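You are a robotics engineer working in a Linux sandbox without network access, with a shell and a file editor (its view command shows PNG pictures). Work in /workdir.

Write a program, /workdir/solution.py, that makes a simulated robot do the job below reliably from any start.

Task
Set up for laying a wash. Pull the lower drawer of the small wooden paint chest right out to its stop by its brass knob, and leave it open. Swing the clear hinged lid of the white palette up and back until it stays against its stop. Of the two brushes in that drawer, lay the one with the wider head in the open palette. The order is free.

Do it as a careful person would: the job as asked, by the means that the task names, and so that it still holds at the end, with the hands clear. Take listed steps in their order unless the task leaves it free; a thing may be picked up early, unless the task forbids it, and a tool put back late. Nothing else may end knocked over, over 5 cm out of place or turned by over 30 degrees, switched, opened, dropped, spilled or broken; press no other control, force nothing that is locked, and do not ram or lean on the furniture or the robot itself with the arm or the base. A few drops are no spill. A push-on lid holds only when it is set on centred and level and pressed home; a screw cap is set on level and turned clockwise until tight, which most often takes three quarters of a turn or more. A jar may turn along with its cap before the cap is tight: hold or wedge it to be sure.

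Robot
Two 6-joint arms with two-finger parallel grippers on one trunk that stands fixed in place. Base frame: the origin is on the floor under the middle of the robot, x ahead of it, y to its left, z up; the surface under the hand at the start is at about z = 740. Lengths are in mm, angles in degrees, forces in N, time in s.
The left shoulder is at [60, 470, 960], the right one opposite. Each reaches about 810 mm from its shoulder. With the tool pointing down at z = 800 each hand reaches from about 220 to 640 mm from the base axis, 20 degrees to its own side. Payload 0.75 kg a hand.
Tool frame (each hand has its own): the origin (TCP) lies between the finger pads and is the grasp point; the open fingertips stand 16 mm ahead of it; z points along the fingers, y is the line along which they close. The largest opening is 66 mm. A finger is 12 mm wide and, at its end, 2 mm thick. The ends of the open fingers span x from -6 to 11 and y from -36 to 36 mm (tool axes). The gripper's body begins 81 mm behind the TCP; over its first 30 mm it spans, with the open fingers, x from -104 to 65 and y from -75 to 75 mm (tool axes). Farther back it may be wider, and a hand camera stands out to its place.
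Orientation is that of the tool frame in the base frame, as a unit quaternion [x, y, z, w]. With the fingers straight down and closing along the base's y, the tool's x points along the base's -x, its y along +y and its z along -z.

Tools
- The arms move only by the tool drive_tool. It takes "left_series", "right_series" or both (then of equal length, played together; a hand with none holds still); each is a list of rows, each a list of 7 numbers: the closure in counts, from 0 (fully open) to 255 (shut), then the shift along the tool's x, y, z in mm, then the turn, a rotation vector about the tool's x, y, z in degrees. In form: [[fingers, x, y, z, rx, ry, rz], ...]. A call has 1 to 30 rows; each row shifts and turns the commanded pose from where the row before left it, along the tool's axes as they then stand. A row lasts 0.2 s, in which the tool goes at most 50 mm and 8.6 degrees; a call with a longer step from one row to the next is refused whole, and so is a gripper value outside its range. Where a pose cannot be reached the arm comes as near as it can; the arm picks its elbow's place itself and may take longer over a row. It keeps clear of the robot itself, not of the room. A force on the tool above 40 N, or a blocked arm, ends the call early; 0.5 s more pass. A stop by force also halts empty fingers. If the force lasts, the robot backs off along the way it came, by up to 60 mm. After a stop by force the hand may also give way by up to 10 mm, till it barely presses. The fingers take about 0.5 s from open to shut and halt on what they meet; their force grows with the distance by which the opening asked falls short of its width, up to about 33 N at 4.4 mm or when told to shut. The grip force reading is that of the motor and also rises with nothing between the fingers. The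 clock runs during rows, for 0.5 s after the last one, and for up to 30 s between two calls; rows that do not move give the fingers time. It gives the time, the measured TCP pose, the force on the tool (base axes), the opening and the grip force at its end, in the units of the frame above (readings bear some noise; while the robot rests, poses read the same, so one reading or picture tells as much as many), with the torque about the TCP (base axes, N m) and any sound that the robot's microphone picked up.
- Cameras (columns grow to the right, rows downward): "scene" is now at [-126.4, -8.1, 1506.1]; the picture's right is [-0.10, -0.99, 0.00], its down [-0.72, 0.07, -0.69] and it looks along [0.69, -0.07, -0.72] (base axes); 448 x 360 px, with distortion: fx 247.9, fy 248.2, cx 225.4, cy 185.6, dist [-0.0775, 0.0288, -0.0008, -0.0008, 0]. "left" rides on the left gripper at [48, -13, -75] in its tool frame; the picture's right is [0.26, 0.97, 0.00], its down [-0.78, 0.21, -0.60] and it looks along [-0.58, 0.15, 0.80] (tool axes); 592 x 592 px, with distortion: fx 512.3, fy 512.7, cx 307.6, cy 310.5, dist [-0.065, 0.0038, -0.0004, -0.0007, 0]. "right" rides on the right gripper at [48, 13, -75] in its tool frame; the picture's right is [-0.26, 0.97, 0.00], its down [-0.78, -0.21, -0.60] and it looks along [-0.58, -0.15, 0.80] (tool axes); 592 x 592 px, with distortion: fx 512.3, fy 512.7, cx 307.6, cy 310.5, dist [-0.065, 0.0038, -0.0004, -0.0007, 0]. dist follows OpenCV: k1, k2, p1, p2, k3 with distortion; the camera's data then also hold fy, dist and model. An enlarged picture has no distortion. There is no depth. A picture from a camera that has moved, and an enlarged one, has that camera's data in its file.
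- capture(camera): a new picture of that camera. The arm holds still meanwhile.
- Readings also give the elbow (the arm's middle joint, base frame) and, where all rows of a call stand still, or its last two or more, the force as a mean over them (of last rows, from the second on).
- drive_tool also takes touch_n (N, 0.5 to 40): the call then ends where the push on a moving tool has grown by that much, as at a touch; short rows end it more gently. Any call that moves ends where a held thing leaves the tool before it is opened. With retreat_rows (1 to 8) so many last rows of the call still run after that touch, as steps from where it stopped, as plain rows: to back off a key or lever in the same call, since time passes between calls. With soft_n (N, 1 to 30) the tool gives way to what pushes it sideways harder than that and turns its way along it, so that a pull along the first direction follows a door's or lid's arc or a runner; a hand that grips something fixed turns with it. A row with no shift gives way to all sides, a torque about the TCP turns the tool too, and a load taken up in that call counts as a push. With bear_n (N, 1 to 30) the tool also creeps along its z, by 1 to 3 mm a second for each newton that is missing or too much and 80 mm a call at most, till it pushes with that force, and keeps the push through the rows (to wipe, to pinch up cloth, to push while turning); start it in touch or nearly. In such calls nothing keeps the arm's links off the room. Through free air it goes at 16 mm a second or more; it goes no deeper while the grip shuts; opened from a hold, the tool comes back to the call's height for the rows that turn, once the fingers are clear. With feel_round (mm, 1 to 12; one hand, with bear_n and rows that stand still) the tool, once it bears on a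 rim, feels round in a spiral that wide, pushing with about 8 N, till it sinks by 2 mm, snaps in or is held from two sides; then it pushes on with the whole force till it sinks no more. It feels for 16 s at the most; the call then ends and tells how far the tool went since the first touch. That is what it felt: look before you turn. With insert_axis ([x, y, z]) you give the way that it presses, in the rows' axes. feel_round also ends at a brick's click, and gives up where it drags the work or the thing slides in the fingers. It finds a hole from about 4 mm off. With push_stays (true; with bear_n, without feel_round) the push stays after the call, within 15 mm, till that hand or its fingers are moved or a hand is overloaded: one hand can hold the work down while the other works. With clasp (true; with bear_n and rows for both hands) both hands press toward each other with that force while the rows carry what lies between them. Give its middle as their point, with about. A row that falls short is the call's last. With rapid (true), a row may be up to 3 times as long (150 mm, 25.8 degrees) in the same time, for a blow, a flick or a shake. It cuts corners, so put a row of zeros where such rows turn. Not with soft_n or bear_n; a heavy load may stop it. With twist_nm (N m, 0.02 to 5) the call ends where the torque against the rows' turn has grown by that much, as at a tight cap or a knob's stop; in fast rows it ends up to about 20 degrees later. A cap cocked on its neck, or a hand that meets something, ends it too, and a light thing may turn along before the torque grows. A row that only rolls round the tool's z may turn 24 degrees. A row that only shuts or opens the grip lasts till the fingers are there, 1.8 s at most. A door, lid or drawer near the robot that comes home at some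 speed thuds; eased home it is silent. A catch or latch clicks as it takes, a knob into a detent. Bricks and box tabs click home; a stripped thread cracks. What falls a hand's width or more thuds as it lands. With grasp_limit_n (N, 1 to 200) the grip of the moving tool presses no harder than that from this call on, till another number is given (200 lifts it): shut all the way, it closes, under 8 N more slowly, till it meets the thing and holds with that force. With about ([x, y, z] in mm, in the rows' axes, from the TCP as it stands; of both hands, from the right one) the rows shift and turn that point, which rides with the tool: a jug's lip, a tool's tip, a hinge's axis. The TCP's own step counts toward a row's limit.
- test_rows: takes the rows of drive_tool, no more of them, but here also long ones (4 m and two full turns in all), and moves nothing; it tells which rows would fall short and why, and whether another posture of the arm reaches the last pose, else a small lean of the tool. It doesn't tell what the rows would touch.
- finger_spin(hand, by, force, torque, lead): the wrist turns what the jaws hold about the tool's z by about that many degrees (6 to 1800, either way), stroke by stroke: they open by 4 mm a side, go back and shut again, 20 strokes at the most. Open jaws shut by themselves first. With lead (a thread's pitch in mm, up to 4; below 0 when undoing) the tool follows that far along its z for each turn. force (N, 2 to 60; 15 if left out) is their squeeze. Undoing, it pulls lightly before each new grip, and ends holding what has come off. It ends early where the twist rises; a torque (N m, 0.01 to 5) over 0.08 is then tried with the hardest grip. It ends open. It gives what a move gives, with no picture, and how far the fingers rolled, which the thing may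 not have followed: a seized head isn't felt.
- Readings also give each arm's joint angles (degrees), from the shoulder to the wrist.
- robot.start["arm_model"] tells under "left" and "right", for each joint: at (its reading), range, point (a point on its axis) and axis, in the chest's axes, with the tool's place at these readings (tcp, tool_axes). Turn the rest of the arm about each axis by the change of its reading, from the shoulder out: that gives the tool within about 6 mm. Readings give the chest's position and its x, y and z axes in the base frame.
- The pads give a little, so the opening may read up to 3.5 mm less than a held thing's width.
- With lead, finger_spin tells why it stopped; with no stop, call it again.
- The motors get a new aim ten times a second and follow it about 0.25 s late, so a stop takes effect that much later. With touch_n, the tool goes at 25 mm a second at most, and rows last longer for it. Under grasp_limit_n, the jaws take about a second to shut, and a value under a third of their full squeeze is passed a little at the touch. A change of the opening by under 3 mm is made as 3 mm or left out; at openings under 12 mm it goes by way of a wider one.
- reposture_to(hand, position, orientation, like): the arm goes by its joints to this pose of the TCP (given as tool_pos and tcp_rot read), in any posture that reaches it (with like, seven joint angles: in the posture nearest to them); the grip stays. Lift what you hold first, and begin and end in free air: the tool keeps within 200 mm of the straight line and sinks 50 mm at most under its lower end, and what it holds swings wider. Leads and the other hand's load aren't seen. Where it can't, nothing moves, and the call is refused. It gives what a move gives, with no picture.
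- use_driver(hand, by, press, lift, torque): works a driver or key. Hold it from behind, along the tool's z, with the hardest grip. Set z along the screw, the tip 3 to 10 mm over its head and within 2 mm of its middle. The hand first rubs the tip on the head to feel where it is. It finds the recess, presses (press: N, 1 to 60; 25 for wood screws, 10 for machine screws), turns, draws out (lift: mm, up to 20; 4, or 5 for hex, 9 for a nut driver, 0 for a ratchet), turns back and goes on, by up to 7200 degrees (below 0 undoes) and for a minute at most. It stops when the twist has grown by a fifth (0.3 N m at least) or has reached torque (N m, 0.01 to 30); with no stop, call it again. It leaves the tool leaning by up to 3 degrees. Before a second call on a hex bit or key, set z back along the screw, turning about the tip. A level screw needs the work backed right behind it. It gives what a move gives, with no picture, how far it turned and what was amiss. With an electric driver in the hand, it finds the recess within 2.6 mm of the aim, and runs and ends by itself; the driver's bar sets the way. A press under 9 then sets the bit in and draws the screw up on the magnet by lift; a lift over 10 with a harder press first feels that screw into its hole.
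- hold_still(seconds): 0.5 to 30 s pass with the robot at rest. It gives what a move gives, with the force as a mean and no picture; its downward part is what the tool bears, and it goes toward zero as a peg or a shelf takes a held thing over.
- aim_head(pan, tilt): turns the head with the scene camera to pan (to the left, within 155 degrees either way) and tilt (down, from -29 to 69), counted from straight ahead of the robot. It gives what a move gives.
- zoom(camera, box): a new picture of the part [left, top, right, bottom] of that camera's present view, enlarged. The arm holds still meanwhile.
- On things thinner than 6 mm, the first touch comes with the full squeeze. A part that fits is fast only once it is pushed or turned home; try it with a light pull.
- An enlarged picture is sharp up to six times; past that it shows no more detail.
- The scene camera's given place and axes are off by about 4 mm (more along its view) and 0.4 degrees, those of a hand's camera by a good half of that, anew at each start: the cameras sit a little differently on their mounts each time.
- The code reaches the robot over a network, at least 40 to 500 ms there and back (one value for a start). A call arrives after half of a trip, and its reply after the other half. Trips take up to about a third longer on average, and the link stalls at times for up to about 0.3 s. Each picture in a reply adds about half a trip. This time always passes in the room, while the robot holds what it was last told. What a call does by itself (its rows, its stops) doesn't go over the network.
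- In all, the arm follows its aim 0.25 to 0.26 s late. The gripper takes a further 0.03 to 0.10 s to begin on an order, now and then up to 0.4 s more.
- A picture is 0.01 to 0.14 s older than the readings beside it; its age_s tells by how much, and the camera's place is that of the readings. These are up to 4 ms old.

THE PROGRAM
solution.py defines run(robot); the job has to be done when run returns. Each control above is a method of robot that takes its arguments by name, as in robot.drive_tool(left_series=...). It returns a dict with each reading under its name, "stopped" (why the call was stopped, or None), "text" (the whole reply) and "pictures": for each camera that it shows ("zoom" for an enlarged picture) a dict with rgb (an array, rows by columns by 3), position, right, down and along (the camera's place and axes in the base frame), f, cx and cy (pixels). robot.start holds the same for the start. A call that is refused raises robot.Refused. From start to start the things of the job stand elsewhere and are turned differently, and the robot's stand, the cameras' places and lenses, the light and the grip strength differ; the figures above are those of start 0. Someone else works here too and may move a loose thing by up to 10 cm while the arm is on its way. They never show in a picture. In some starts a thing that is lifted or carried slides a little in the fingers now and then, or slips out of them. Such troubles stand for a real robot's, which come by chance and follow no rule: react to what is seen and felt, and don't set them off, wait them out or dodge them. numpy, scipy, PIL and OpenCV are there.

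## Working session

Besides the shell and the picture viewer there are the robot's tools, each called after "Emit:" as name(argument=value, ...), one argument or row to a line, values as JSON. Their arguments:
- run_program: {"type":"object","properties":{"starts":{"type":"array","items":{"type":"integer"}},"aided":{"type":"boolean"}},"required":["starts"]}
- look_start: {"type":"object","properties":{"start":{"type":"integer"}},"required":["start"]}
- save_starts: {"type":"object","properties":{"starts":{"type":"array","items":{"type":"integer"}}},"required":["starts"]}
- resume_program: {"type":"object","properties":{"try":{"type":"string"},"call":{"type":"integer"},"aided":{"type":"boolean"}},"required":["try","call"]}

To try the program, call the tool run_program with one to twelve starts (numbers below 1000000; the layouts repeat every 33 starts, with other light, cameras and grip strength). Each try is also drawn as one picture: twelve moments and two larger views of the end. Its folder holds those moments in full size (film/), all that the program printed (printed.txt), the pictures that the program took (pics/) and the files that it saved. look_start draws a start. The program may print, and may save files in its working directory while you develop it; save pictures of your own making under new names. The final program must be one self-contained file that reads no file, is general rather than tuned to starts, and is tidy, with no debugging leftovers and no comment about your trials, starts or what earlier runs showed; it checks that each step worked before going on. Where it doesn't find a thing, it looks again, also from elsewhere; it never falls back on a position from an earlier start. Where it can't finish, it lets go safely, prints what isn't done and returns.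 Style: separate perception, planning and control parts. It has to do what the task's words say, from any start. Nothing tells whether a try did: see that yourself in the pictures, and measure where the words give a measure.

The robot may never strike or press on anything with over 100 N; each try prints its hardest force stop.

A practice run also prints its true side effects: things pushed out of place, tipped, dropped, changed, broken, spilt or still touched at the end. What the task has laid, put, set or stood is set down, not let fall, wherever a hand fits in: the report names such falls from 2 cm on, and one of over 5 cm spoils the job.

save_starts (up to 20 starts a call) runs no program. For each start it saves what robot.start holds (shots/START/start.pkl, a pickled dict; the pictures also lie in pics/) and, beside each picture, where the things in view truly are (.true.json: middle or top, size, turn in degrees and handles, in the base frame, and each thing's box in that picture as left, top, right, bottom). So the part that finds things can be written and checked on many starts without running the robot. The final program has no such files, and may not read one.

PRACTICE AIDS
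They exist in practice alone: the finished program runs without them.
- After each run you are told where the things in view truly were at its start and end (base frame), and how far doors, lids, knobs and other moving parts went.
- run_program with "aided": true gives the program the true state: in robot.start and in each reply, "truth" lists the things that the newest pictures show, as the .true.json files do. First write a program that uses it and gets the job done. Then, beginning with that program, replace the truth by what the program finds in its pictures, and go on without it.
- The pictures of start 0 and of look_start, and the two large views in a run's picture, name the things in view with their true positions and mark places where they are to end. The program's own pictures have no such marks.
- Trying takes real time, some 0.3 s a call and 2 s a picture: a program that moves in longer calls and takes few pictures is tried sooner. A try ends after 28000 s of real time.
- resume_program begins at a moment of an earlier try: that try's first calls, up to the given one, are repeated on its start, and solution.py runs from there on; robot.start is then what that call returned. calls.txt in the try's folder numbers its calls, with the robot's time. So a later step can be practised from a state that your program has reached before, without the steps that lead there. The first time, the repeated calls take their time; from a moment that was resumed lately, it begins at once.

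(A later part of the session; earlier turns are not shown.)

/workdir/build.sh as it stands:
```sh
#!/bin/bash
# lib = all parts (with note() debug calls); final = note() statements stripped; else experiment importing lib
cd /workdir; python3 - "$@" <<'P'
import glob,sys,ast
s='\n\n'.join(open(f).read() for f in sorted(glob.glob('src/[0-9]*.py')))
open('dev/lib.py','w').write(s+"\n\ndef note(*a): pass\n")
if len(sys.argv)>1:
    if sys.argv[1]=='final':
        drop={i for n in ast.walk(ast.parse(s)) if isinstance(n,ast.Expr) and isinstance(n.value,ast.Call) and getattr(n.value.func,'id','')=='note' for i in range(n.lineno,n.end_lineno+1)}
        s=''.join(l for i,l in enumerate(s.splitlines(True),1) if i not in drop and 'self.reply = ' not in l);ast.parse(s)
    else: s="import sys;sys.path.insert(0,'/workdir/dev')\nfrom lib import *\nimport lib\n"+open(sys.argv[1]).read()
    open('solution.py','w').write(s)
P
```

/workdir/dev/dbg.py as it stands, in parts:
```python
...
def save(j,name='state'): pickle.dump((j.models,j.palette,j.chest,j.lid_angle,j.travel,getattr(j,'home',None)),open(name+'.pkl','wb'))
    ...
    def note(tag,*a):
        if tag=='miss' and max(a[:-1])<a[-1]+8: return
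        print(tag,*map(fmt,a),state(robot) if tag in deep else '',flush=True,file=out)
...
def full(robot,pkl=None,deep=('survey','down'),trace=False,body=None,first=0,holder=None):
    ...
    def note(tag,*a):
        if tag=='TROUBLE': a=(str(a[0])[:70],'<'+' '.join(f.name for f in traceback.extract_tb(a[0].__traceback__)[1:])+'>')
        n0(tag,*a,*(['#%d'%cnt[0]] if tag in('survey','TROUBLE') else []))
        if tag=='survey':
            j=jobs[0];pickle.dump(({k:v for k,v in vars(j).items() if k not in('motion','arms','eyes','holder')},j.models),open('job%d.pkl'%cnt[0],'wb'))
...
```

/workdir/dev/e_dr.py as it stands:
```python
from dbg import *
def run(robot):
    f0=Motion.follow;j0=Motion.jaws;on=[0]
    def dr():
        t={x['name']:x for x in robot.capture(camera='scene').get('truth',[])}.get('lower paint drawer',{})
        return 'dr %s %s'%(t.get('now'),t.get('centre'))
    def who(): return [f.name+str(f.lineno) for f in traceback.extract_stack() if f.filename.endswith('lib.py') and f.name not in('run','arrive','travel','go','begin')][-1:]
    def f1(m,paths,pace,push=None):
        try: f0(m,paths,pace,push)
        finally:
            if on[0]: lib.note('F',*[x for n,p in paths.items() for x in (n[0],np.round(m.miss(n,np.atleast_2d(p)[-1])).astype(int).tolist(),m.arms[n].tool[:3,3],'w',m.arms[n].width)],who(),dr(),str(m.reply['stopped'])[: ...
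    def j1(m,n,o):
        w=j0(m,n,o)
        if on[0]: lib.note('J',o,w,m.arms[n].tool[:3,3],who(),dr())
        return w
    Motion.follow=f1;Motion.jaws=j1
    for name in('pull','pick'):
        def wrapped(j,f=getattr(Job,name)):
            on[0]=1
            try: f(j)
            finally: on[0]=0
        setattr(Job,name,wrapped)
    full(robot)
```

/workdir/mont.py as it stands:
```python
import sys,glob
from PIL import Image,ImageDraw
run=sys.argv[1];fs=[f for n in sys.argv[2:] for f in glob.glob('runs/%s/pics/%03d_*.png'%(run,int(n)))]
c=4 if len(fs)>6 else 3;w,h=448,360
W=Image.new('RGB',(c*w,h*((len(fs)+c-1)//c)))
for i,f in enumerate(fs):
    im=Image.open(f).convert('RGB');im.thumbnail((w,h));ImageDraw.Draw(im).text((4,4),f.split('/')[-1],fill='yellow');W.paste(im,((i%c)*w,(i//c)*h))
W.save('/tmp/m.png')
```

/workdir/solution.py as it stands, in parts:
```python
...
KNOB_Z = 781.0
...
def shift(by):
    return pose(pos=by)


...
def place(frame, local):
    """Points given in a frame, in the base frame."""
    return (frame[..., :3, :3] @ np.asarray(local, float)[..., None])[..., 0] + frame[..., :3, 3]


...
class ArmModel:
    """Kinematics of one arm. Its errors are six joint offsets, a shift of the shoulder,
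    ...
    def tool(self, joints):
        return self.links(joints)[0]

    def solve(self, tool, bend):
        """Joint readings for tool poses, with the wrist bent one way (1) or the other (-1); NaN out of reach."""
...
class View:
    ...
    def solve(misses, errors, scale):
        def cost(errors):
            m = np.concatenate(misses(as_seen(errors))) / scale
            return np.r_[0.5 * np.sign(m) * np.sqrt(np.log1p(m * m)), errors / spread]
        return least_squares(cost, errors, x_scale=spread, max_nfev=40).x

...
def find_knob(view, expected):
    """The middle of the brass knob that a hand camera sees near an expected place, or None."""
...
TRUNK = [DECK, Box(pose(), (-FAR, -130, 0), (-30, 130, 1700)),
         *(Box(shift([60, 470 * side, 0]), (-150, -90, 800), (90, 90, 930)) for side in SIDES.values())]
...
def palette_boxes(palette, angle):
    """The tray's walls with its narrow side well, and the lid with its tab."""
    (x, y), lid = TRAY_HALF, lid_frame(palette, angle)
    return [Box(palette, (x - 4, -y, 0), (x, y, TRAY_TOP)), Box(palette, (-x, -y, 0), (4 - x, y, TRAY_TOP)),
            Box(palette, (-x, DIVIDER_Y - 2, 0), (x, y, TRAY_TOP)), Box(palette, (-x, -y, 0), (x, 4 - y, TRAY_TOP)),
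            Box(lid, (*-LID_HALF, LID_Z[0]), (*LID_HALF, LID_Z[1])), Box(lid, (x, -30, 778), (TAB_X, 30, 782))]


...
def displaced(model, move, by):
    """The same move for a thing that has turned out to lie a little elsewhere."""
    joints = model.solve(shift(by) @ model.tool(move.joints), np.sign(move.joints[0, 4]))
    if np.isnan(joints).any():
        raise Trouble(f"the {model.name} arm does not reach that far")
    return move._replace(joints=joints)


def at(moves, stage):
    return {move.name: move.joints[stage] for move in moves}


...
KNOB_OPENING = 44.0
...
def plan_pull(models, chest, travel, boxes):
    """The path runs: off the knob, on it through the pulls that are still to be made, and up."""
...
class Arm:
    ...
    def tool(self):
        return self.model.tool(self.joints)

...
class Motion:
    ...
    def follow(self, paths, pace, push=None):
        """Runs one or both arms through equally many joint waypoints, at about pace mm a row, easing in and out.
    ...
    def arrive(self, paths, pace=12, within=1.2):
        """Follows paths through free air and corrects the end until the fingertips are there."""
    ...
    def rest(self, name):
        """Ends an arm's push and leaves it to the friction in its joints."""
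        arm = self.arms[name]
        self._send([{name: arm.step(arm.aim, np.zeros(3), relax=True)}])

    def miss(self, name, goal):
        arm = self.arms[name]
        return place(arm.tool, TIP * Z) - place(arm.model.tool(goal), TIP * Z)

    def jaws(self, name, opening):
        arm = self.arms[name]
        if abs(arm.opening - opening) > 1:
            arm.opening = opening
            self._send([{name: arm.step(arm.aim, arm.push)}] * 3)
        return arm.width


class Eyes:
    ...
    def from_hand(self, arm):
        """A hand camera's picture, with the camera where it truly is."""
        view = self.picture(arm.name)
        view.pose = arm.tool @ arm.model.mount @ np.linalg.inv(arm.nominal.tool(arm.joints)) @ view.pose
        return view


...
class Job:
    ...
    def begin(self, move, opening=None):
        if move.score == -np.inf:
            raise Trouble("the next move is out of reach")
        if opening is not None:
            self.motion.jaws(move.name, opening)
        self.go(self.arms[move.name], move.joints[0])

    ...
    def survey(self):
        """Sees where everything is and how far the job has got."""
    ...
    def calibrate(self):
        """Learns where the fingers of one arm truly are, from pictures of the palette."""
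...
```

Emit:
run_program(
  starts=[281,282,283,284,285,286,287,288,289,290,291,292],
)

```text
start 281: the program ran to its end; ended at 1052 s after 337 calls; force stops 0; side effects: none; picture: runs/109_start281/film.png
truly, at the start (base frame, mm): lower paint drawer middle [785.0, -340.0, 769.0], slid to 0.0 (shut 0.0, open 155.0); palette lid middle [380.0, 41.0, 784.0], turned to -0.0 degrees (shut 0.0, open 109.0); palette middle [380.0, 44.0, 756.0], turned -93.0 degrees
truly, at the end (base frame, mm): lower paint drawer middle [630.0, -354.0, 769.0], slid to 154.9 (shut 0.0, open 155.0); palette lid middle [469.0, 198.0, 853.0], turned to 109.0 degrees (shut 0.0, open 109.0); wide wash brush middle [379.0, 37.0, 751.0], turned -24.0 degrees; palette middle [397.0, 32.0, 756.0], turned -114.0 degrees
truly, parts that move: lower paint drawer slides from 0 (shut) to 155 (open) mm: 0 at the start, 0 to 155 on the way, 154.9 at the end; palette lid turns from 0 (shut) to 109 (open) degrees: -0 at the start, -0 to 109 on the way, 109 at the end; upper paint drawer slides from 0 (shut) to 155 (open) mm: 0 at the start, 0 to 0 on the way, 0 at the end; easel frame turns from 0 (shut) to 7 (open) degrees: 0 at the start, 0 to 0 on the way, 0 at the end
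Trouble: stopped in row 5 (right hand): the held thing left the tool; the commanded pose is now the measured one
Done.

start 282: the program ran to its end; ended at 669 s after 238 calls; force stops 0; side effects: none; picture: runs/109_start282/film.png
truly, at the start (base frame, mm): lower paint drawer middle [734.0, -291.0, 769.0], slid to 0.0 (shut 0.0, open 155.0); palette lid middle [468.0, 75.0, 784.0], turned to -0.0 degrees (shut 0.0, open 109.0); palette middle [471.0, 76.0, 756.0], turned -173.0 degrees
truly, at the end (base frame, mm): lower paint drawer middle [576.0, -304.0, 769.0], slid to 154.5 (shut 0.0, open 155.0); palette lid middle [647.0, 99.0, 853.0], turned to 109.0 degrees (shut 0.0, open 109.0); wide wash brush middle [463.0, 92.0, 751.0], turned -52.0 degrees; palette middle [469.0, 75.0, 756.0], turned -172.0 degrees
truly, parts that move: lower paint drawer slides from 0 (shut) to 155 (open) mm: 0 at the start, 0 to 155 on the way, 154.5 at the end; palette lid turns from 0 (shut) to 109 (open) degrees: -0 at the start, -0 to 109 on the way, 109 at the end; upper paint drawer slides from 0 (shut) to 155 (open) mm: 0 at the start, 0 to 0 on the way, 0 at the end
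Done.

start 283: the program ran to its end; ended at 712 s after 251 calls; force stops 0; side effects: none; picture: runs/109_start283/film.png
truly, at the start (base frame, mm): lower paint drawer middle [785.0, -290.0, 769.0], slid to 0.0 (shut 0.0, open 155.0); palette lid middle [461.0, 19.0, 784.0], turned to -0.0 degrees (shut 0.0, open 109.0); palette middle [458.0, 18.0, 756.0], turned 28.0 degrees
truly, at the end (base frame, mm): lower paint drawer middle [627.0, -305.0, 769.0], slid to 154.6 (shut 0.0, open 155.0); palette lid middle [291.0, -68.0, 853.0], turned to 109.0 degrees (shut 0.0, open 109.0); wide wash brush middle [436.0, 0.0, 750.0], turned -59.0 degrees; palette middle [447.0, 23.0, 756.0], turned 31.0 degrees
truly, parts that move: lower paint drawer slides from 0 (shut) to 155 (open) mm: 0 at the start, 0 to 155 on the way, 154.6 at the end; palette lid turns from 0 (shut) to 109 (open) degrees: -0 at the start, -0 to 109 on the way, 109 at the end; upper paint drawer slides from 0 (shut) to 155 (open) mm: 0 at the start, 0 to 0 on the way, 0 at the end; easel frame turns from 0 (shut) to 7 (open) degrees: 0 at the start, 0 to 0 on the way, 0 at the end
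Done.

start 284: the program ran to its end; ended at 1228 s after 449 calls; force stops 0; side effects: none; picture: runs/109_start284/film.png
truly, at the start (base frame, mm): lower paint drawer middle [834.0, -241.0, 769.0], slid to 0.0 (shut 0.0, open 155.0); palette lid middle [451.0, 180.0, 784.0], turned to -0.0 degrees (shut 0.0, open 109.0); palette middle [448.0, 180.0, 756.0], turned -2.0 degrees
truly, at the end (base frame, mm): lower paint drawer middle [679.0, -256.0, 769.0], slid to 155.0 (shut 0.0, open 155.0); palette lid middle [278.0, 109.0, 853.0], turned to 109.0 degrees (shut 0.0, open 109.0); wide wash brush middle [456.0, 160.0, 751.0], turned 134.0 degrees; palette middle [447.0, 172.0, 756.0], turned 20.0 degrees
truly, parts that move: lower paint drawer slides from 0 (shut) to 155 (open) mm: 0 at the start, 0 to 155 on the way, 155 at the end; palette lid turns from 0 (shut) to 109 (open) degrees: -0 at the start, -0 to 109 on the way, 109 at the end; upper paint drawer slides from 0 (shut) to 155 (open) mm: 0 at the start, 0 to 0 on the way, 0 at the end
Trouble: stopped in row 7 (right hand): the held thing left the tool; the commanded pose is now the measured one
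Trouble: stopped in row 6 (right hand): the held thing left the tool; the commanded pose is now the measured one
Trouble: stopped in row 17 (right hand): the held thing left the tool; the commanded pose is now the measured one
Trouble: stopped in row 5 (right hand): the held thing left the tool; the commanded pose is now the measured one
Done.

start 285: the program ran to its end; ended at 765 s after 277 calls; force stops 0; side effects: none; picture: runs/109_start285/film.png
truly, at the start (base frame, mm): lower paint drawer middle [735.0, -240.0, 769.0], slid to 0.0 (shut 0.0, open 155.0); palette lid middle [374.0, -25.0, 784.0], turned to -0.0 degrees (shut 0.0, open 109.0); palette middle [371.0, -26.0, 756.0], turned 12.0 degrees
truly, at the end (base frame, mm): lower paint drawer middle [576.0, -255.0, 769.0], slid to 154.3 (shut 0.0, open 155.0); palette lid middle [177.0, -38.0, 853.0], turned to 109.0 degrees (shut 0.0, open 109.0); wide wash brush middle [354.0, -41.0, 751.0], turned -100.0 degrees; palette middle [358.0, -35.0, 756.0], turned 1.0 degrees
truly, parts that move: lower paint drawer slides from 0 (shut) to 155 (open) mm: 0 at the start, 0 to 155 on the way, 154.3 at the end; palette lid turns from 0 (shut) to 109 (open) degrees: -0 at the start, -0 to 109 on the way, 109 at the end; upper paint drawer slides from 0 (shut) to 155 (open) mm: 0 at the start, 0 to 0 on the way, 0 at the end; dryer switch slides from 0 (shut) to 12 (open) mm: 0 at the start, 0 to 0 on the way, 0 at the end
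Done.

start 286: the program ran to its end; ended at 758 s after 285 calls; force stops 0; side effects: none; picture: runs/109_start286/film.png
truly, at the start (base frame, mm): lower paint drawer middle [784.0, -191.0, 769.0], slid to 0.0 (shut 0.0, open 155.0); palette lid middle [394.0, 16.0, 784.0], turned to -0.0 degrees (shut 0.0, open 109.0); palette middle [396.0, 18.0, 756.0], turned -141.0 degrees
truly, at the end (base frame, mm): lower paint drawer middle [632.0, -204.0, 769.0], slid to 153.5 (shut 0.0, open 155.0); palette lid middle [464.0, 205.0, 853.0], turned to 109.0 degrees (shut 0.0, open 109.0); wide wash brush middle [357.0, 55.0, 750.0], turned -61.0 degrees; palette middle [373.0, 49.0, 756.0], turned -120.0 degrees
truly, parts that move: lower paint drawer slides from 0 (shut) to 155 (open) mm: 0 at the start, 0 to 155 on the way, 153.5 at the end; palette lid turns from 0 (shut) to 109 (open) degrees: -0 at the start, -0 to 109 on the way, 109 at the end; upper paint drawer slides from 0 (shut) to 155 (open) mm: 0 at the start, 0 to 0 on the way, 0 at the end; bucket handle turns from -36 (shut) to 100 (open) degrees: -36 at the start, -36 to -36 on the way, -36 at the end
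Trouble: stopped in row 7 (right hand): the held thing left the tool; the commanded pose is now the measured one
Done.

start 287: the program ran to its end; ended at 742 s after 280 calls; force stops 0; side effects: none; picture: runs/109_start287/film.png
truly, at the start (base frame, mm): lower paint drawer middle [735.0, -240.0, 769.0], slid to 0.0 (shut 0.0, open 155.0); palette lid middle [417.0, -8.0, 784.0], turned to -0.0 degrees (shut 0.0, open 109.0); palette middle [414.0, -7.0, 756.0], turned -11.0 degrees
truly, at the end (base frame, mm): lower paint drawer middle [578.0, -255.0, 769.0], slid to 154.4 (shut 0.0, open 155.0); palette lid middle [278.0, 141.0, 853.0], turned to 109.0 degrees (shut 0.0, open 109.0); wide wash brush middle [411.0, 23.0, 752.0], turned -96.0 degrees; palette middle [423.0, 33.0, 756.0], turned -37.0 degrees
truly, parts that move: lower paint drawer slides from 0 (shut) to 155 (open) mm: 0 at the start, 0 to 155 on the way, 154.4 at the end; palette lid turns from 0 (shut) to 109 (open) degrees: -0 at the start, -0 to 109 on the way, 109 at the end; upper paint drawer slides from 0 (shut) to 155 (open) mm: 0 at the start, 0 to 0 on the way, 0 at the end; easel frame turns from 0 (shut) to 7 (open) degrees: 0 at the start, 0 to 0 on the way, 0 at the end
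Done.

start 288: the program ran to its end; ended at 906 s after 318 calls; force stops 0; side effects: none; picture: runs/109_start288/film.png
truly, at the start (base frame, mm): lower paint drawer middle [784.0, -241.0, 769.0], slid to 0.0 (shut 0.0, open 155.0); palette lid middle [406.0, 148.0, 784.0], turned to -0.0 degrees (shut 0.0, open 109.0); palette middle [407.0, 151.0, 756.0], turned -106.0 degrees
truly, at the end (base frame, mm): lower paint drawer middle [624.0, -256.0, 769.0], slid to 155.0 (shut 0.0, open 155.0); palette lid middle [483.0, 312.0, 853.0], turned to 109.0 degrees (shut 0.0, open 109.0); wide wash brush middle [396.0, 158.0, 751.0], turned 140.0 degrees; palette middle [402.0, 151.0, 756.0], turned -117.0 degrees
truly, parts that move: lower paint drawer slides from 0 (shut) to 155 (open) mm: 0 at the start, 0 to 155 on the way, 155 at the end; palette lid turns from 0 (shut) to 109 (open) degrees: -0 at the start, -0 to 109 on the way, 109 at the end; upper paint drawer slides from 0 (shut) to 155 (open) mm: 0 at the start, 0 to 0 on the way, 0 at the end; bucket handle turns from -36 (shut) to 100 (open) degrees: -36 at the start, -36 to -36 on the way, -36 at the end
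Done.

start 289: the program ran to its end; ended at 707 s after 249 calls; force stops 0; side effects: none; picture: runs/109_start289/film.png
truly, at the start (base frame, mm): lower paint drawer middle [784.0, -191.0, 769.0], slid to 0.0 (shut 0.0, open 155.0); palette lid middle [432.0, 18.0, 784.0], turned to -0.0 degrees (shut 0.0, open 109.0); palette middle [429.0, 17.0, 756.0], turned 27.0 degrees
truly, at the end (base frame, mm): lower paint drawer middle [629.0, -204.0, 769.0], slid to 153.8 (shut 0.0, open 155.0); palette lid middle [211.0, -9.0, 853.0], turned to 109.0 degrees (shut 0.0, open 109.0); wide wash brush middle [392.0, -10.0, 751.0], turned -116.0 degrees; palette middle [391.0, 7.0, 756.0], turned 5.0 degrees
truly, parts that move: lower paint drawer slides from 0 (shut) to 155 (open) mm: 0 at the start, 0 to 155 on the way, 153.8 at the end; palette lid turns from 0 (shut) to 109 (open) degrees: -0 at the start, -0 to 109 on the way, 109 at the end; upper paint drawer slides from 0 (shut) to 155 (open) mm: 0 at the start, 0 to 0 on the way, 0 at the end
Done.

start 290: the program ran to its end; ended at 792 s after 266 calls; force stops 0; side effects: none; picture: runs/109_start290/film.png
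truly, at the start (base frame, mm): lower paint drawer middle [785.0, -240.0, 769.0], slid to 0.0 (shut 0.0, open 155.0); palette lid middle [391.0, -38.0, 784.0], turned to -0.0 degrees (shut 0.0, open 109.0); palette middle [391.0, -35.0, 756.0], turned -90.0 degrees
truly, at the end (base frame, mm): lower paint drawer middle [629.0, -255.0, 769.0], slid to 154.0 (shut 0.0, open 155.0); palette lid middle [336.0, 168.0, 853.0], turned to 109.0 degrees (shut 0.0, open 109.0); wide wash brush middle [383.0, -7.0, 750.0], turned -9.0 degrees; palette middle [403.0, 1.0, 756.0], turned -68.0 degrees
truly, parts that move: lower paint drawer slides from 0 (shut) to 155 (open) mm: 0 at the start, 0 to 155 on the way, 154 at the end; palette lid turns from 0 (shut) to 109 (open) degrees: -0 at the start, -0 to 109 on the way, 109 at the end; upper paint drawer slides from 0 (shut) to 155 (open) mm: 0 at the start, 0 to 0 on the way, 0 at the end; bucket handle turns from -36 (shut) to 100 (open) degrees: -36 at the start, -36 to -36 on the way, -36 at the end
Done.

start 291: the program ran to its end; ended at 831 s after 255 calls; force stops 0; side effects: none; picture: runs/109_start291/film.png
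truly, at the start (base frame, mm): lower paint drawer middle [734.0, -241.0, 769.0], slid to 0.0 (shut 0.0, open 155.0); palette lid middle [401.0, 205.0, 784.0], turned to -0.0 degrees (shut 0.0, open 109.0); palette middle [403.0, 207.0, 756.0], turned -142.0 degrees
truly, at the end (base frame, mm): lower paint drawer middle [577.0, -255.0, 769.0], slid to 154.9 (shut 0.0, open 155.0); palette lid middle [545.0, 318.0, 853.0], turned to 109.0 degrees (shut 0.0, open 109.0); wide wash brush middle [398.0, 219.0, 750.0], turned 144.0 degrees; palette middle [402.0, 207.0, 756.0], turned -142.0 degrees
truly, parts that move: lower paint drawer slides from 0 (shut) to 155 (open) mm: 0 at the start, 0 to 155 on the way, 154.9 at the end; palette lid turns from 0 (shut) to 109 (open) degrees: -0 at the start, -0 to 109 on the way, 109 at the end; upper paint drawer slides from 0 (shut) to 155 (open) mm: 0 at the start, 0 to 0 on the way, 0 at the end
Done.

start 292: the program ran to its end; ended at 955 s after 335 calls; force stops 1, the hardest at 41 N; side effects: none; picture: runs/109_start292/film.png
truly, at the start (base frame, mm): lower paint drawer middle [784.0, -191.0, 769.0], slid to 0.0 (shut 0.0, open 155.0); palette lid middle [407.0, 170.0, 784.0], turned to -0.0 degrees (shut 0.0, open 109.0); palette middle [410.0, 170.0, 756.0], turned 174.0 degrees
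truly, at the end (base frame, mm): lower paint drawer middle [628.0, -205.0, 769.0], slid to 154.8 (shut 0.0, open 155.0); palette lid middle [575.0, 246.0, 853.0], turned to 109.0 degrees (shut 0.0, open 109.0); wide wash brush middle [401.0, 209.0, 752.0], turned 136.0 degrees; palette middle [402.0, 195.0, 756.0], turned -163.0 degrees
truly, parts that move: lower paint drawer slides from 0 (shut) to 155 (open) mm: 0 at the start, 0 to 155 on the way, 154.8 at the end; palette lid turns from 0 (shut) to 109 (open) degrees: -0 at the start, -0 to 109 on the way, 109 at the end; upper paint drawer slides from 0 (shut) to 155 (open) mm: 0 at the start, 0 to 0 on the way, 0 at the end
Trouble: stopped in row 13 (left hand): the force on the tool passed its limit at 41 N (the readings are from after the stop); the commanded pose is now the measured one
Done.
```

```bash
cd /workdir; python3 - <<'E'
from PIL import Image,ImageDraw
W=Image.new('RGB',(4*500,3*400))
for i,s in enumerate(range(281,293)):
    im=Image.open(f'runs/109_start{s}/film.png').convert('RGB').crop((70,600,570,1000));ImageDraw.Draw(im).text((5,5),str(s),fill='red');W.paste(im,((i%4)*500,(i//4)*400))
W.save('/tmp/ends.png')
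E
```

```text
(no output)
```

View /tmp/ends.png

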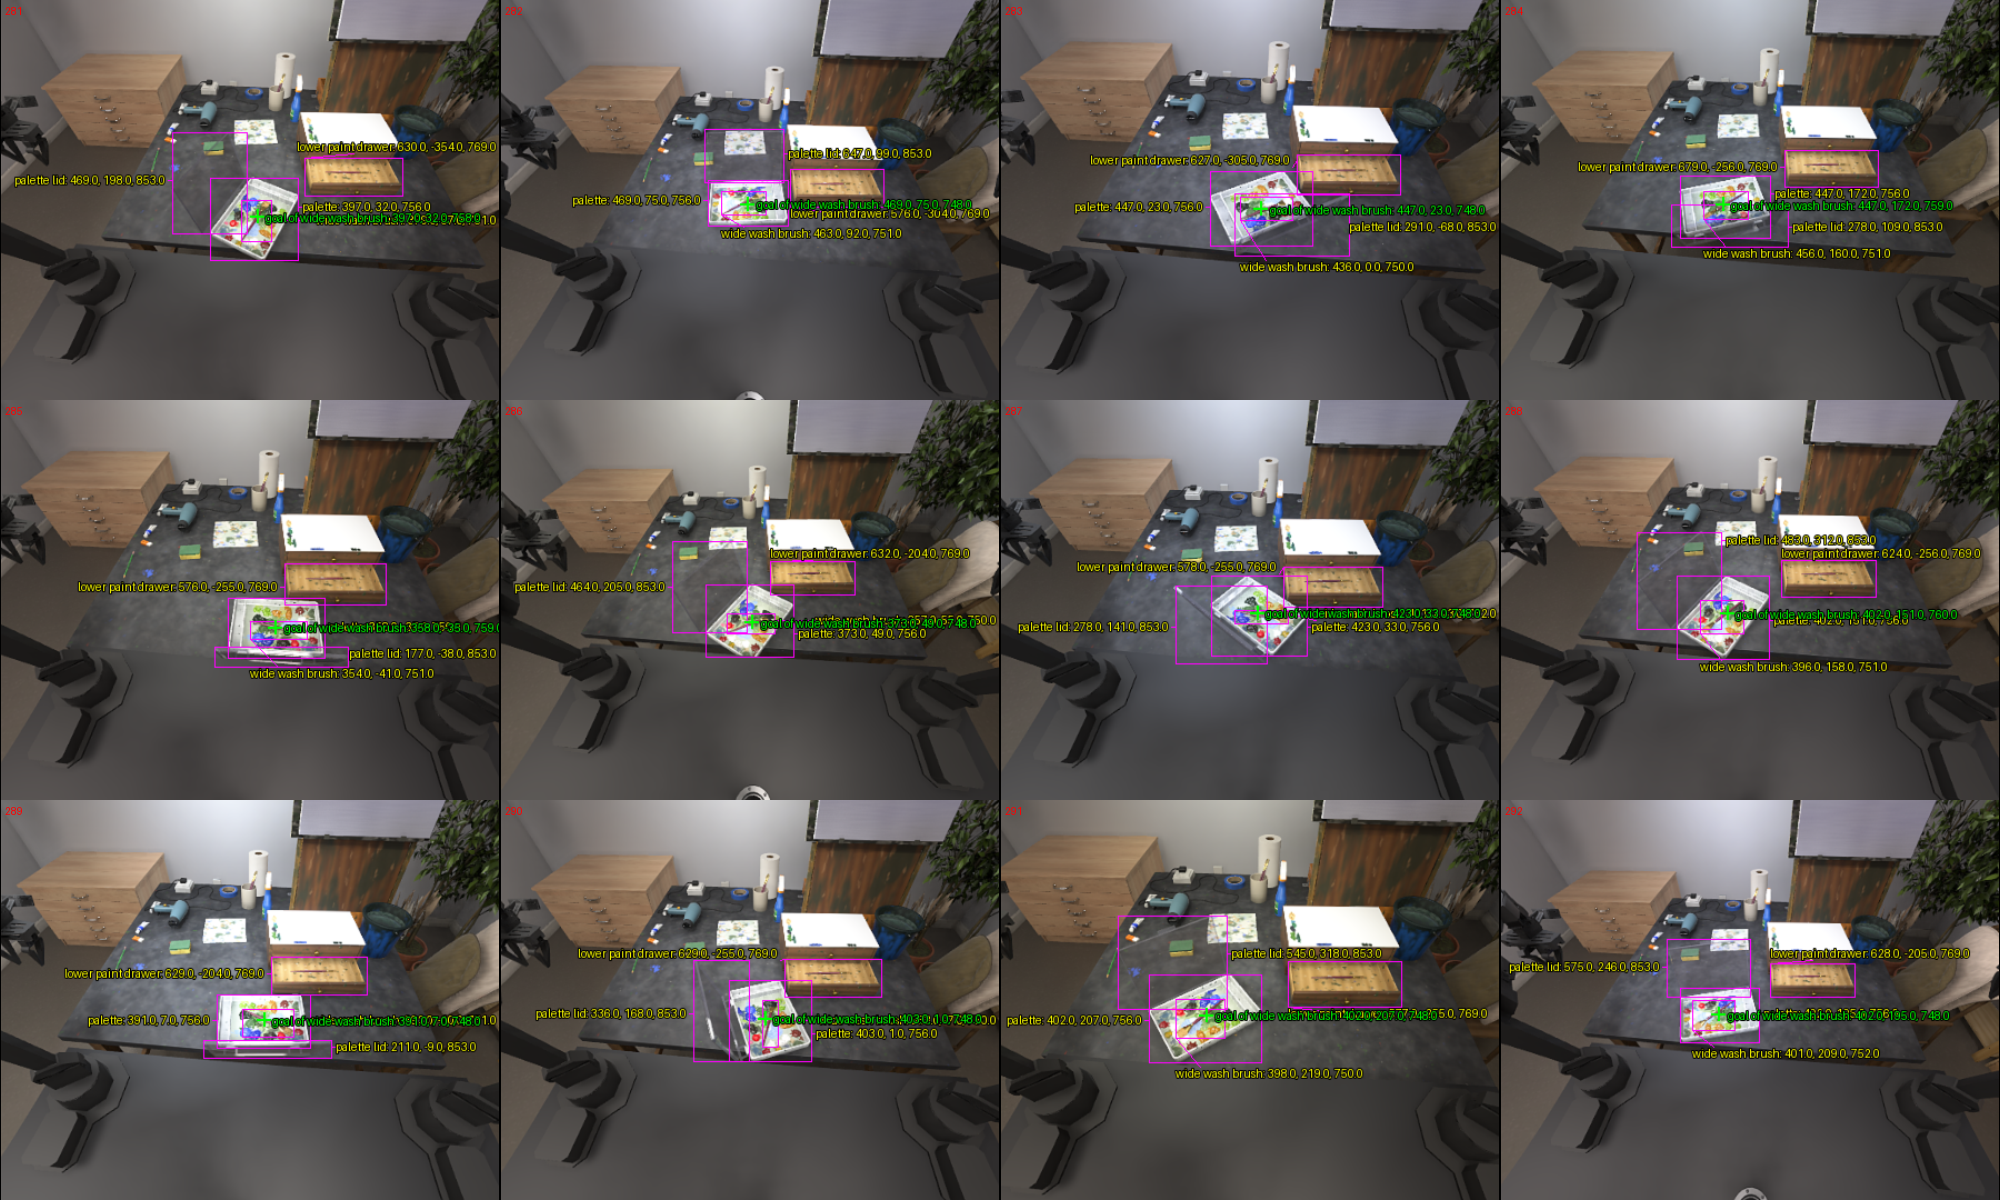

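View /workdir/runs/109_start284/film.png

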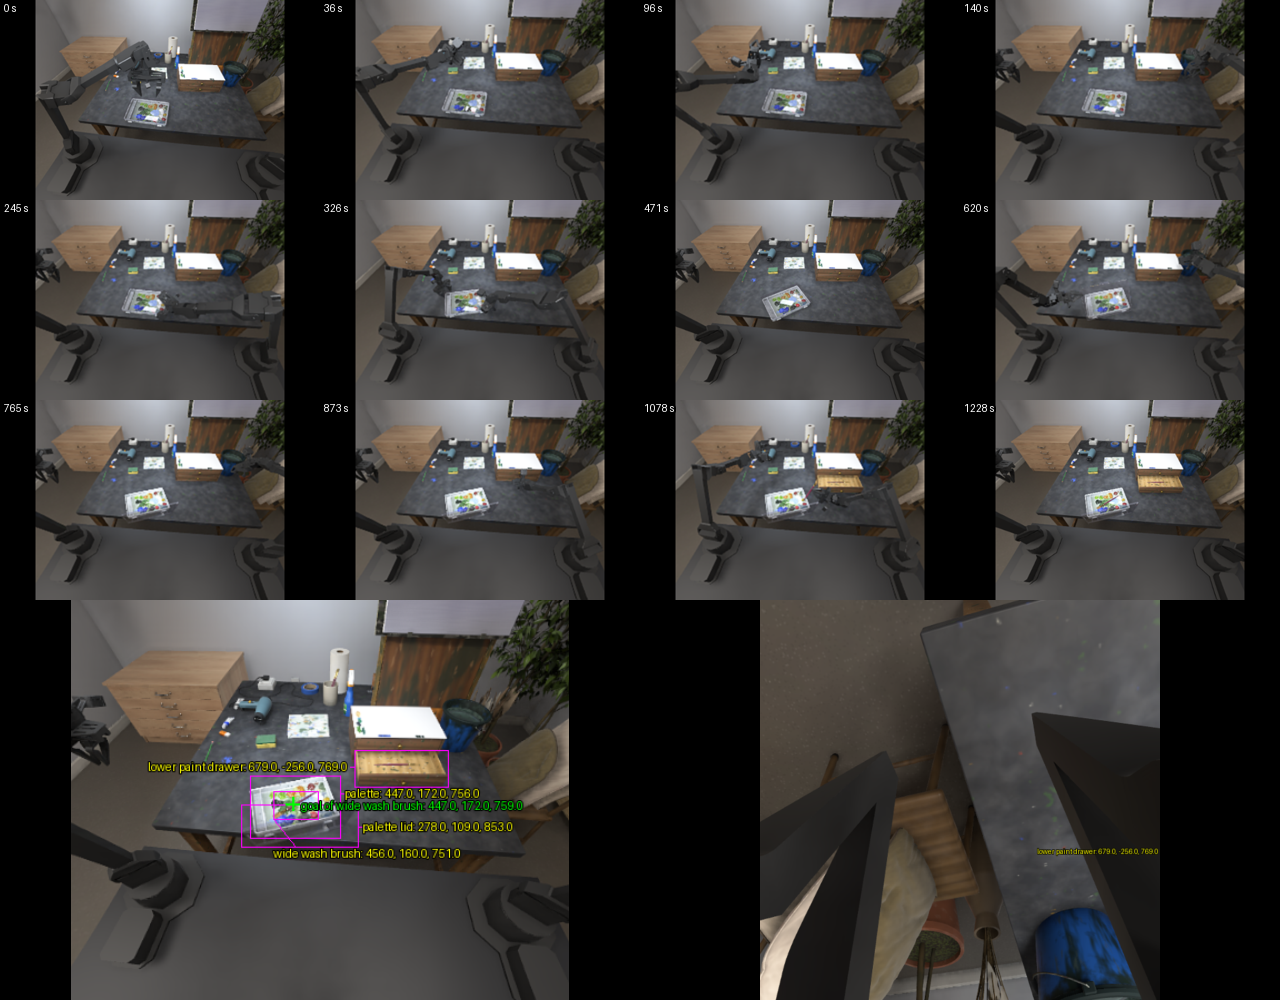

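```bash
cd /workdir; for f in runs/0{79,8,9}*/printed.txt runs/109*/printed.txt; do grep -c "left the tool" $f; done | sort -n | uniq -c; grep -c "left the tool" runs/0{79,8,9}*/printed.txt runs/109*/printed.txt | awk -F: '$2>=2'; cat pm.py; python3 pm.py 109_start284 690 1010 | grep -v drive_tool | tr '\n' ';' | cut -c1-2500
```

```text
    131 0
     24 1
      2 2
      1 4
runs/087_start215/printed.txt:2
runs/097_start269/printed.txt:2
runs/109_start284/printed.txt:4
import sys,glob
run=sys.argv[1];a,b=map(float,sys.argv[2:4])
calls=[l.split() for l in open(f'runs/{run}/calls.txt')]
pics=sorted((f.split('/')[-1] for f in glob.glob(f'runs/{run}/pics/*.png') if not f.split('/')[-1].startswith('000')),key=lambda s:int(s.split('_')[0]))
shots=[c for c in calls if c[3] in('zoom','capture')]
print(len(pics),len(shots))
print('  '.join(f'c{c[0]}@{float(c[1]):.0f}={p[:-4]}' for c,p in zip(shots,pics) if a<=float(c[1])<=b))
141 141;c239@711=280_right  c240@711=281_zoom  c248@732=290_zoom  c255@756=297_zoom  c256@757=298_zoom  c257@757=299_zoom  c258@757=300_zoom  c259@758=301_zoom  c268@782=311_right  c269@783=312_zoom  c277@803=320_zoom  c284@827=328_zoom  c285@828=329_zoom  c286@828=330_zoom  c287@828=331_scene  c288@829=332_zoom  c289@830=333_zoom  c290@830=334_zoom  c299@855=343_right  c300@855=344_zoom  c308@878=353_zoom  c310@884=355_zoom  c312@889=357_zoom  c319@912=364_zoom  c320@912=365_zoom  c321@912=366_zoom  c322@913=367_zoom  c323@913=368_zoom  c331@935=377_right  c332@936=378_zoom  c338@950=384_zoom  c340@952=386_zoom  c342@955=388_zoom  c344@960=390_zoom  c346@963=392_zoom  c348@965=394_zoom  c355@988=402_zoom  c356@988=403_zoom  c357@989=404_zoom  c358@989=405_zoom  c359@989=406_zoom  c360@990=407_zoom  c367@1010=414_right;
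```

```bash
cd /workdir; python3 mont.py 109_start284 280 290 311 320 343 353 357 377
```

```text
(no output)
```

View /tmp/m.png

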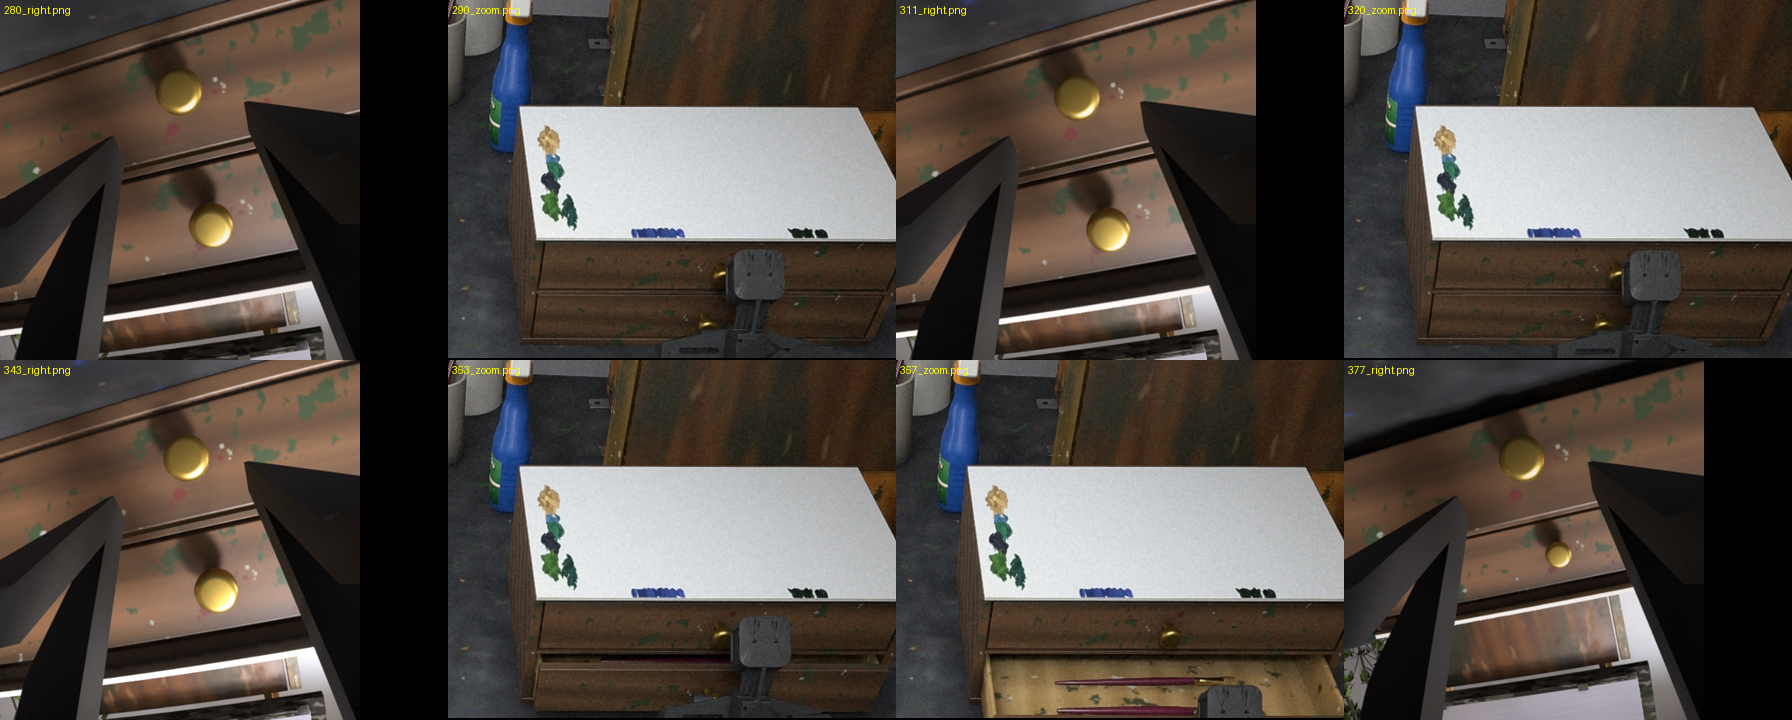

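```bash
cd /workdir; cat > dev/e_knob.py <<'E'
from dbg import *
def body(j,note):
    r=j.motion.robot
    def dr(): return {x['name']:x for x in r.capture(camera='scene').get('truth',[])}.get('lower paint drawer',{}).get('now')
    j.survey()
    j.arms['left'].model=ArmModel('left')
    j.calibrate();j.survey()
    arm=j.arms['right']
    move0=plan_pull(j.models,j.chest,0,[*TRUNK,*palette_boxes(j.palette,0)]);note('plan',move0,move0.joints[1])
    j.begin(move0,KNOB_OPENING)
    for k,(dx,dz) in enumerate([(0,0),(4,0),(0,4),(0,-4),(4,4),(-4,0),(0,0),(4,-4),(4,0),(0,4)]):
        try:
            j.motion.arrive(at([move0],0))
            expected=place(j.chest,[0,0,KNOB_Z]);knob=find_knob(j.eyes.from_hand(arm),expected)
            if knob is None: note('noknob');break
            move=displaced(arm.model,move0,knob-expected+[dx,0,dz])
            j.motion.arrive(at([move],1),7)
            w=j.motion.jaws('right',0);m=j.motion.miss('right',move.joints[1]);g=j.motion.reply['right_grasp_force']
            Image.fromarray(r.capture(camera='right')['pictures']['right']['rgb']).save('k%d.png'%k)
            res=[]
            for st in (2,3):
                try: j.motion.follow(at([move],st),8,{'right':0*Z});s='ok'
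                except Slip: s='SLIP'
                res+=[s,arm.width,np.round(j.motion.miss('right',move.joints[st])).astype(int).tolist(),np.round(j.motion.reply['right_contact_force']).astype(int).tolist()]
                if s=='SLIP': break
            note('K',k,dx,dz,'off',knob-expected,'miss',m,'w',w,'g',g,*res,'dr',dr())
            if s=='SLIP':
                j.motion.jaws('right',12);j.motion.arrive({'right':arm.model.solve(shift(-20*X)@arm.tool,np.sign(arm.joints[4]))},8,within=10)
                j.motion.jaws('right',0)
                home=arm.model.solve(shift(-17*X+6*Z)@arm.model.tool(move.joints[1]),np.sign(arm.joints[4]))
                with contextlib.suppress(Trouble): j.motion.follow({'right':home},8)
            else:
                with contextlib.suppress(Trouble): j.motion.follow(at([move],[2,1]),8,{'right':6*X})
                with contextlib.suppress(Trouble): j.motion.rest('right')
            j.motion.jaws('right',KNOB_OPENING);note('shut',dr())
        except Trouble as e: note('TROUBLE',e);j.motion.jaws('right',KNOB_OPENING)
from PIL import Image
def run(robot): full(robot,deep=(),body=body)
E
./build.sh dev/e_knob.py
```

```text
(no output)
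```

Emit:
run_program(
  starts=[284,281,277,215,269],
  aided=true,
)

```text
start 284: the program ran to its end; ended at 672 s after 252 calls; force stops 0; side effects: lower drawer was not taken as far as it goes; picture: runs/110_start284/film.png
truly, at the start (base frame, mm): lower paint drawer middle [834.0, -241.0, 769.0], slid to 0.0 (shut 0.0, open 155.0); palette lid middle [451.0, 180.0, 784.0], turned to -0.0 degrees (shut 0.0, open 109.0); palette middle [448.0, 180.0, 756.0], turned -2.0 degrees
truly, at the end (base frame, mm): lower paint drawer middle [830.0, -243.0, 769.0], slid to 5.8 (shut 0.0, open 155.0); palette lid middle [451.0, 180.0, 784.0], turned to -0.0 degrees (shut 0.0, open 109.0); palette middle [448.0, 180.0, 756.0], turned -2.0 degrees; upper paint drawer middle [836.0, -242.0, 835.0], slid to 0.0 (shut 0.0, open 155.0); paint chest middle [868.0, -239.0, 814.0], turned -175.0 degrees; test board middle [856.0, -238.0, 890.0], turned -175.0 degrees; water bucket middle [931.0, -566.0, 833.0], turned -175.0 degrees
truly, parts that move: lower paint drawer slides from 0 (shut) to 155 (open) mm: 0 at the start, 0 to 79.3 on the way, 5.8 at the end; palette lid turns from 0 (shut) to 109 (open) degrees: -0 at the start, -0 to -0 on the way, -0 at the end; upper paint drawer slides from 0 (shut) to 155 (open) mm: 0 at the start, 0 to 0 on the way, 0 at the end

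start 281: the program ran to its end; ended at 635 s after 233 calls; force stops 0; side effects: lower drawer was not taken as far as it goes; picture: runs/110_start281/film.png
truly, at the start (base frame, mm): lower paint drawer middle [785.0, -340.0, 769.0], slid to 0.0 (shut 0.0, open 155.0); palette lid middle [380.0, 41.0, 784.0], turned to -0.0 degrees (shut 0.0, open 109.0); palette middle [380.0, 44.0, 756.0], turned -93.0 degrees
truly, at the end (base frame, mm): lower paint drawer middle [777.0, -342.0, 769.0], slid to 8.1 (shut 0.0, open 155.0); palette lid middle [380.0, 41.0, 784.0], turned to -0.0 degrees (shut 0.0, open 109.0); palette middle [380.0, 44.0, 756.0], turned -93.0 degrees; upper paint drawer middle [785.0, -341.0, 835.0], slid to 0.0 (shut 0.0, open 155.0); paint chest middle [818.0, -338.0, 814.0], turned -175.0 degrees; test board middle [806.0, -337.0, 890.0], turned -175.0 degrees; water bucket middle [881.0, -666.0, 833.0], turned -175.0 degrees
truly, parts that move: lower paint drawer slides from 0 (shut) to 155 (open) mm: 0 at the start, 0 to 78.8 on the way, 8.1 at the end; palette lid turns from 0 (shut) to 109 (open) degrees: -0 at the start, -0 to -0 on the way, -0 at the end; upper paint drawer slides from 0 (shut) to 155 (open) mm: 0 at the start, 0 to 0 on the way, 0 at the end

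start 277: the program ran to its end; ended at 581 s after 231 calls; force stops 0; side effects: lower drawer was not taken as far as it goes; picture: runs/110_start277/film.png
truly, at the start (base frame, mm): lower paint drawer middle [734.0, -191.0, 769.0], slid to 0.0 (shut 0.0, open 155.0); palette lid middle [390.0, 104.0, 784.0], turned to -0.0 degrees (shut 0.0, open 109.0); palette middle [387.0, 103.0, 756.0], turned 32.0 degrees
truly, at the end (base frame, mm): lower paint drawer middle [736.0, -189.0, 769.0], slid to 0.0 (shut 0.0, open 155.0); palette lid middle [390.0, 104.0, 784.0], turned to -0.0 degrees (shut 0.0, open 109.0); palette middle [387.0, 103.0, 756.0], turned 32.0 degrees; upper paint drawer middle [736.0, -189.0, 835.0], slid to 0.0 (shut 0.0, open 155.0); paint chest middle [769.0, -186.0, 814.0], turned -176.0 degrees; test board middle [757.0, -185.0, 890.0], turned -176.0 degrees; water bucket middle [831.0, -516.0, 833.0], turned -175.0 degrees
truly, parts that move: lower paint drawer slides from 0 (shut) to 155 (open) mm: 0 at the start, 0 to 70.1 on the way, 0 at the end; palette lid turns from 0 (shut) to 109 (open) degrees: -0 at the start, -0 to -0 on the way, -0 at the end; upper paint drawer slides from 0 (shut) to 155 (open) mm: 0 at the start, 0 to 0 on the way, 0 at the end

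start 215: the program ran to its end; ended at 562 s after 227 calls; force stops 0; side effects: lower drawer was not taken as far as it goes; picture: runs/110_start215/film.png
truly, at the start (base frame, mm): lower paint drawer middle [785.0, -340.0, 769.0], slid to 0.0 (shut 0.0, open 155.0); palette lid middle [380.0, 41.0, 784.0], turned to -0.0 degrees (shut 0.0, open 109.0); palette middle [380.0, 44.0, 756.0], turned -93.0 degrees
truly, at the end (base frame, mm): lower paint drawer middle [782.0, -342.0, 769.0], slid to 2.5 (shut 0.0, open 155.0); palette lid middle [380.0, 41.0, 784.0], turned to -0.0 degrees (shut 0.0, open 109.0); palette middle [380.0, 44.0, 756.0], turned -93.0 degrees; upper paint drawer middle [785.0, -342.0, 835.0], slid to 0.0 (shut 0.0, open 155.0); paint chest middle [817.0, -339.0, 814.0], turned -175.0 degrees; test board middle [805.0, -338.0, 890.0], turned -175.0 degrees; water bucket middle [881.0, -666.0, 833.0], turned -175.0 degrees
truly, parts that move: lower paint drawer slides from 0 (shut) to 155 (open) mm: 0 at the start, 0 to 73.3 on the way, 2.5 at the end; palette lid turns from 0 (shut) to 109 (open) degrees: -0 at the start, -0 to -0 on the way, -0 at the end; upper paint drawer slides from 0 (shut) to 155 (open) mm: 0 at the start, 0 to 0 on the way, 0 at the end

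start 269: the program ran to its end; ended at 521 s after 231 calls; force stops 0; side effects: lower drawer was not taken as far as it goes; picture: runs/110_start269/film.png
truly, at the start (base frame, mm): lower paint drawer middle [684.0, -241.0, 769.0], slid to 0.0 (shut 0.0, open 155.0); palette lid middle [397.0, 212.0, 784.0], turned to -0.0 degrees (shut 0.0, open 109.0); palette middle [396.0, 215.0, 756.0], turned -65.0 degrees
truly, at the end (base frame, mm): lower paint drawer middle [681.0, -240.0, 769.0], slid to 4.5 (shut 0.0, open 155.0); palette lid middle [397.0, 212.0, 784.0], turned to -0.0 degrees (shut 0.0, open 109.0); palette middle [396.0, 215.0, 756.0], turned -65.0 degrees; upper paint drawer middle [685.0, -240.0, 835.0], slid to 0.0 (shut 0.0, open 155.0); paint chest middle [718.0, -237.0, 814.0], turned -175.0 degrees; test board middle [706.0, -236.0, 890.0], turned -175.0 degrees; water bucket middle [781.0, -566.0, 833.0], turned -175.0 degrees
truly, parts that move: lower paint drawer slides from 0 (shut) to 155 (open) mm: 0 at the start, 0 to 72.4 on the way, 4.5 at the end; palette lid turns from 0 (shut) to 109 (open) degrees: -0 at the start, -0 to -0 on the way, -0 at the end; upper paint drawer slides from 0 (shut) to 155 (open) mm: 0 at the start, 0 to 0 on the way, 0 at the end
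```

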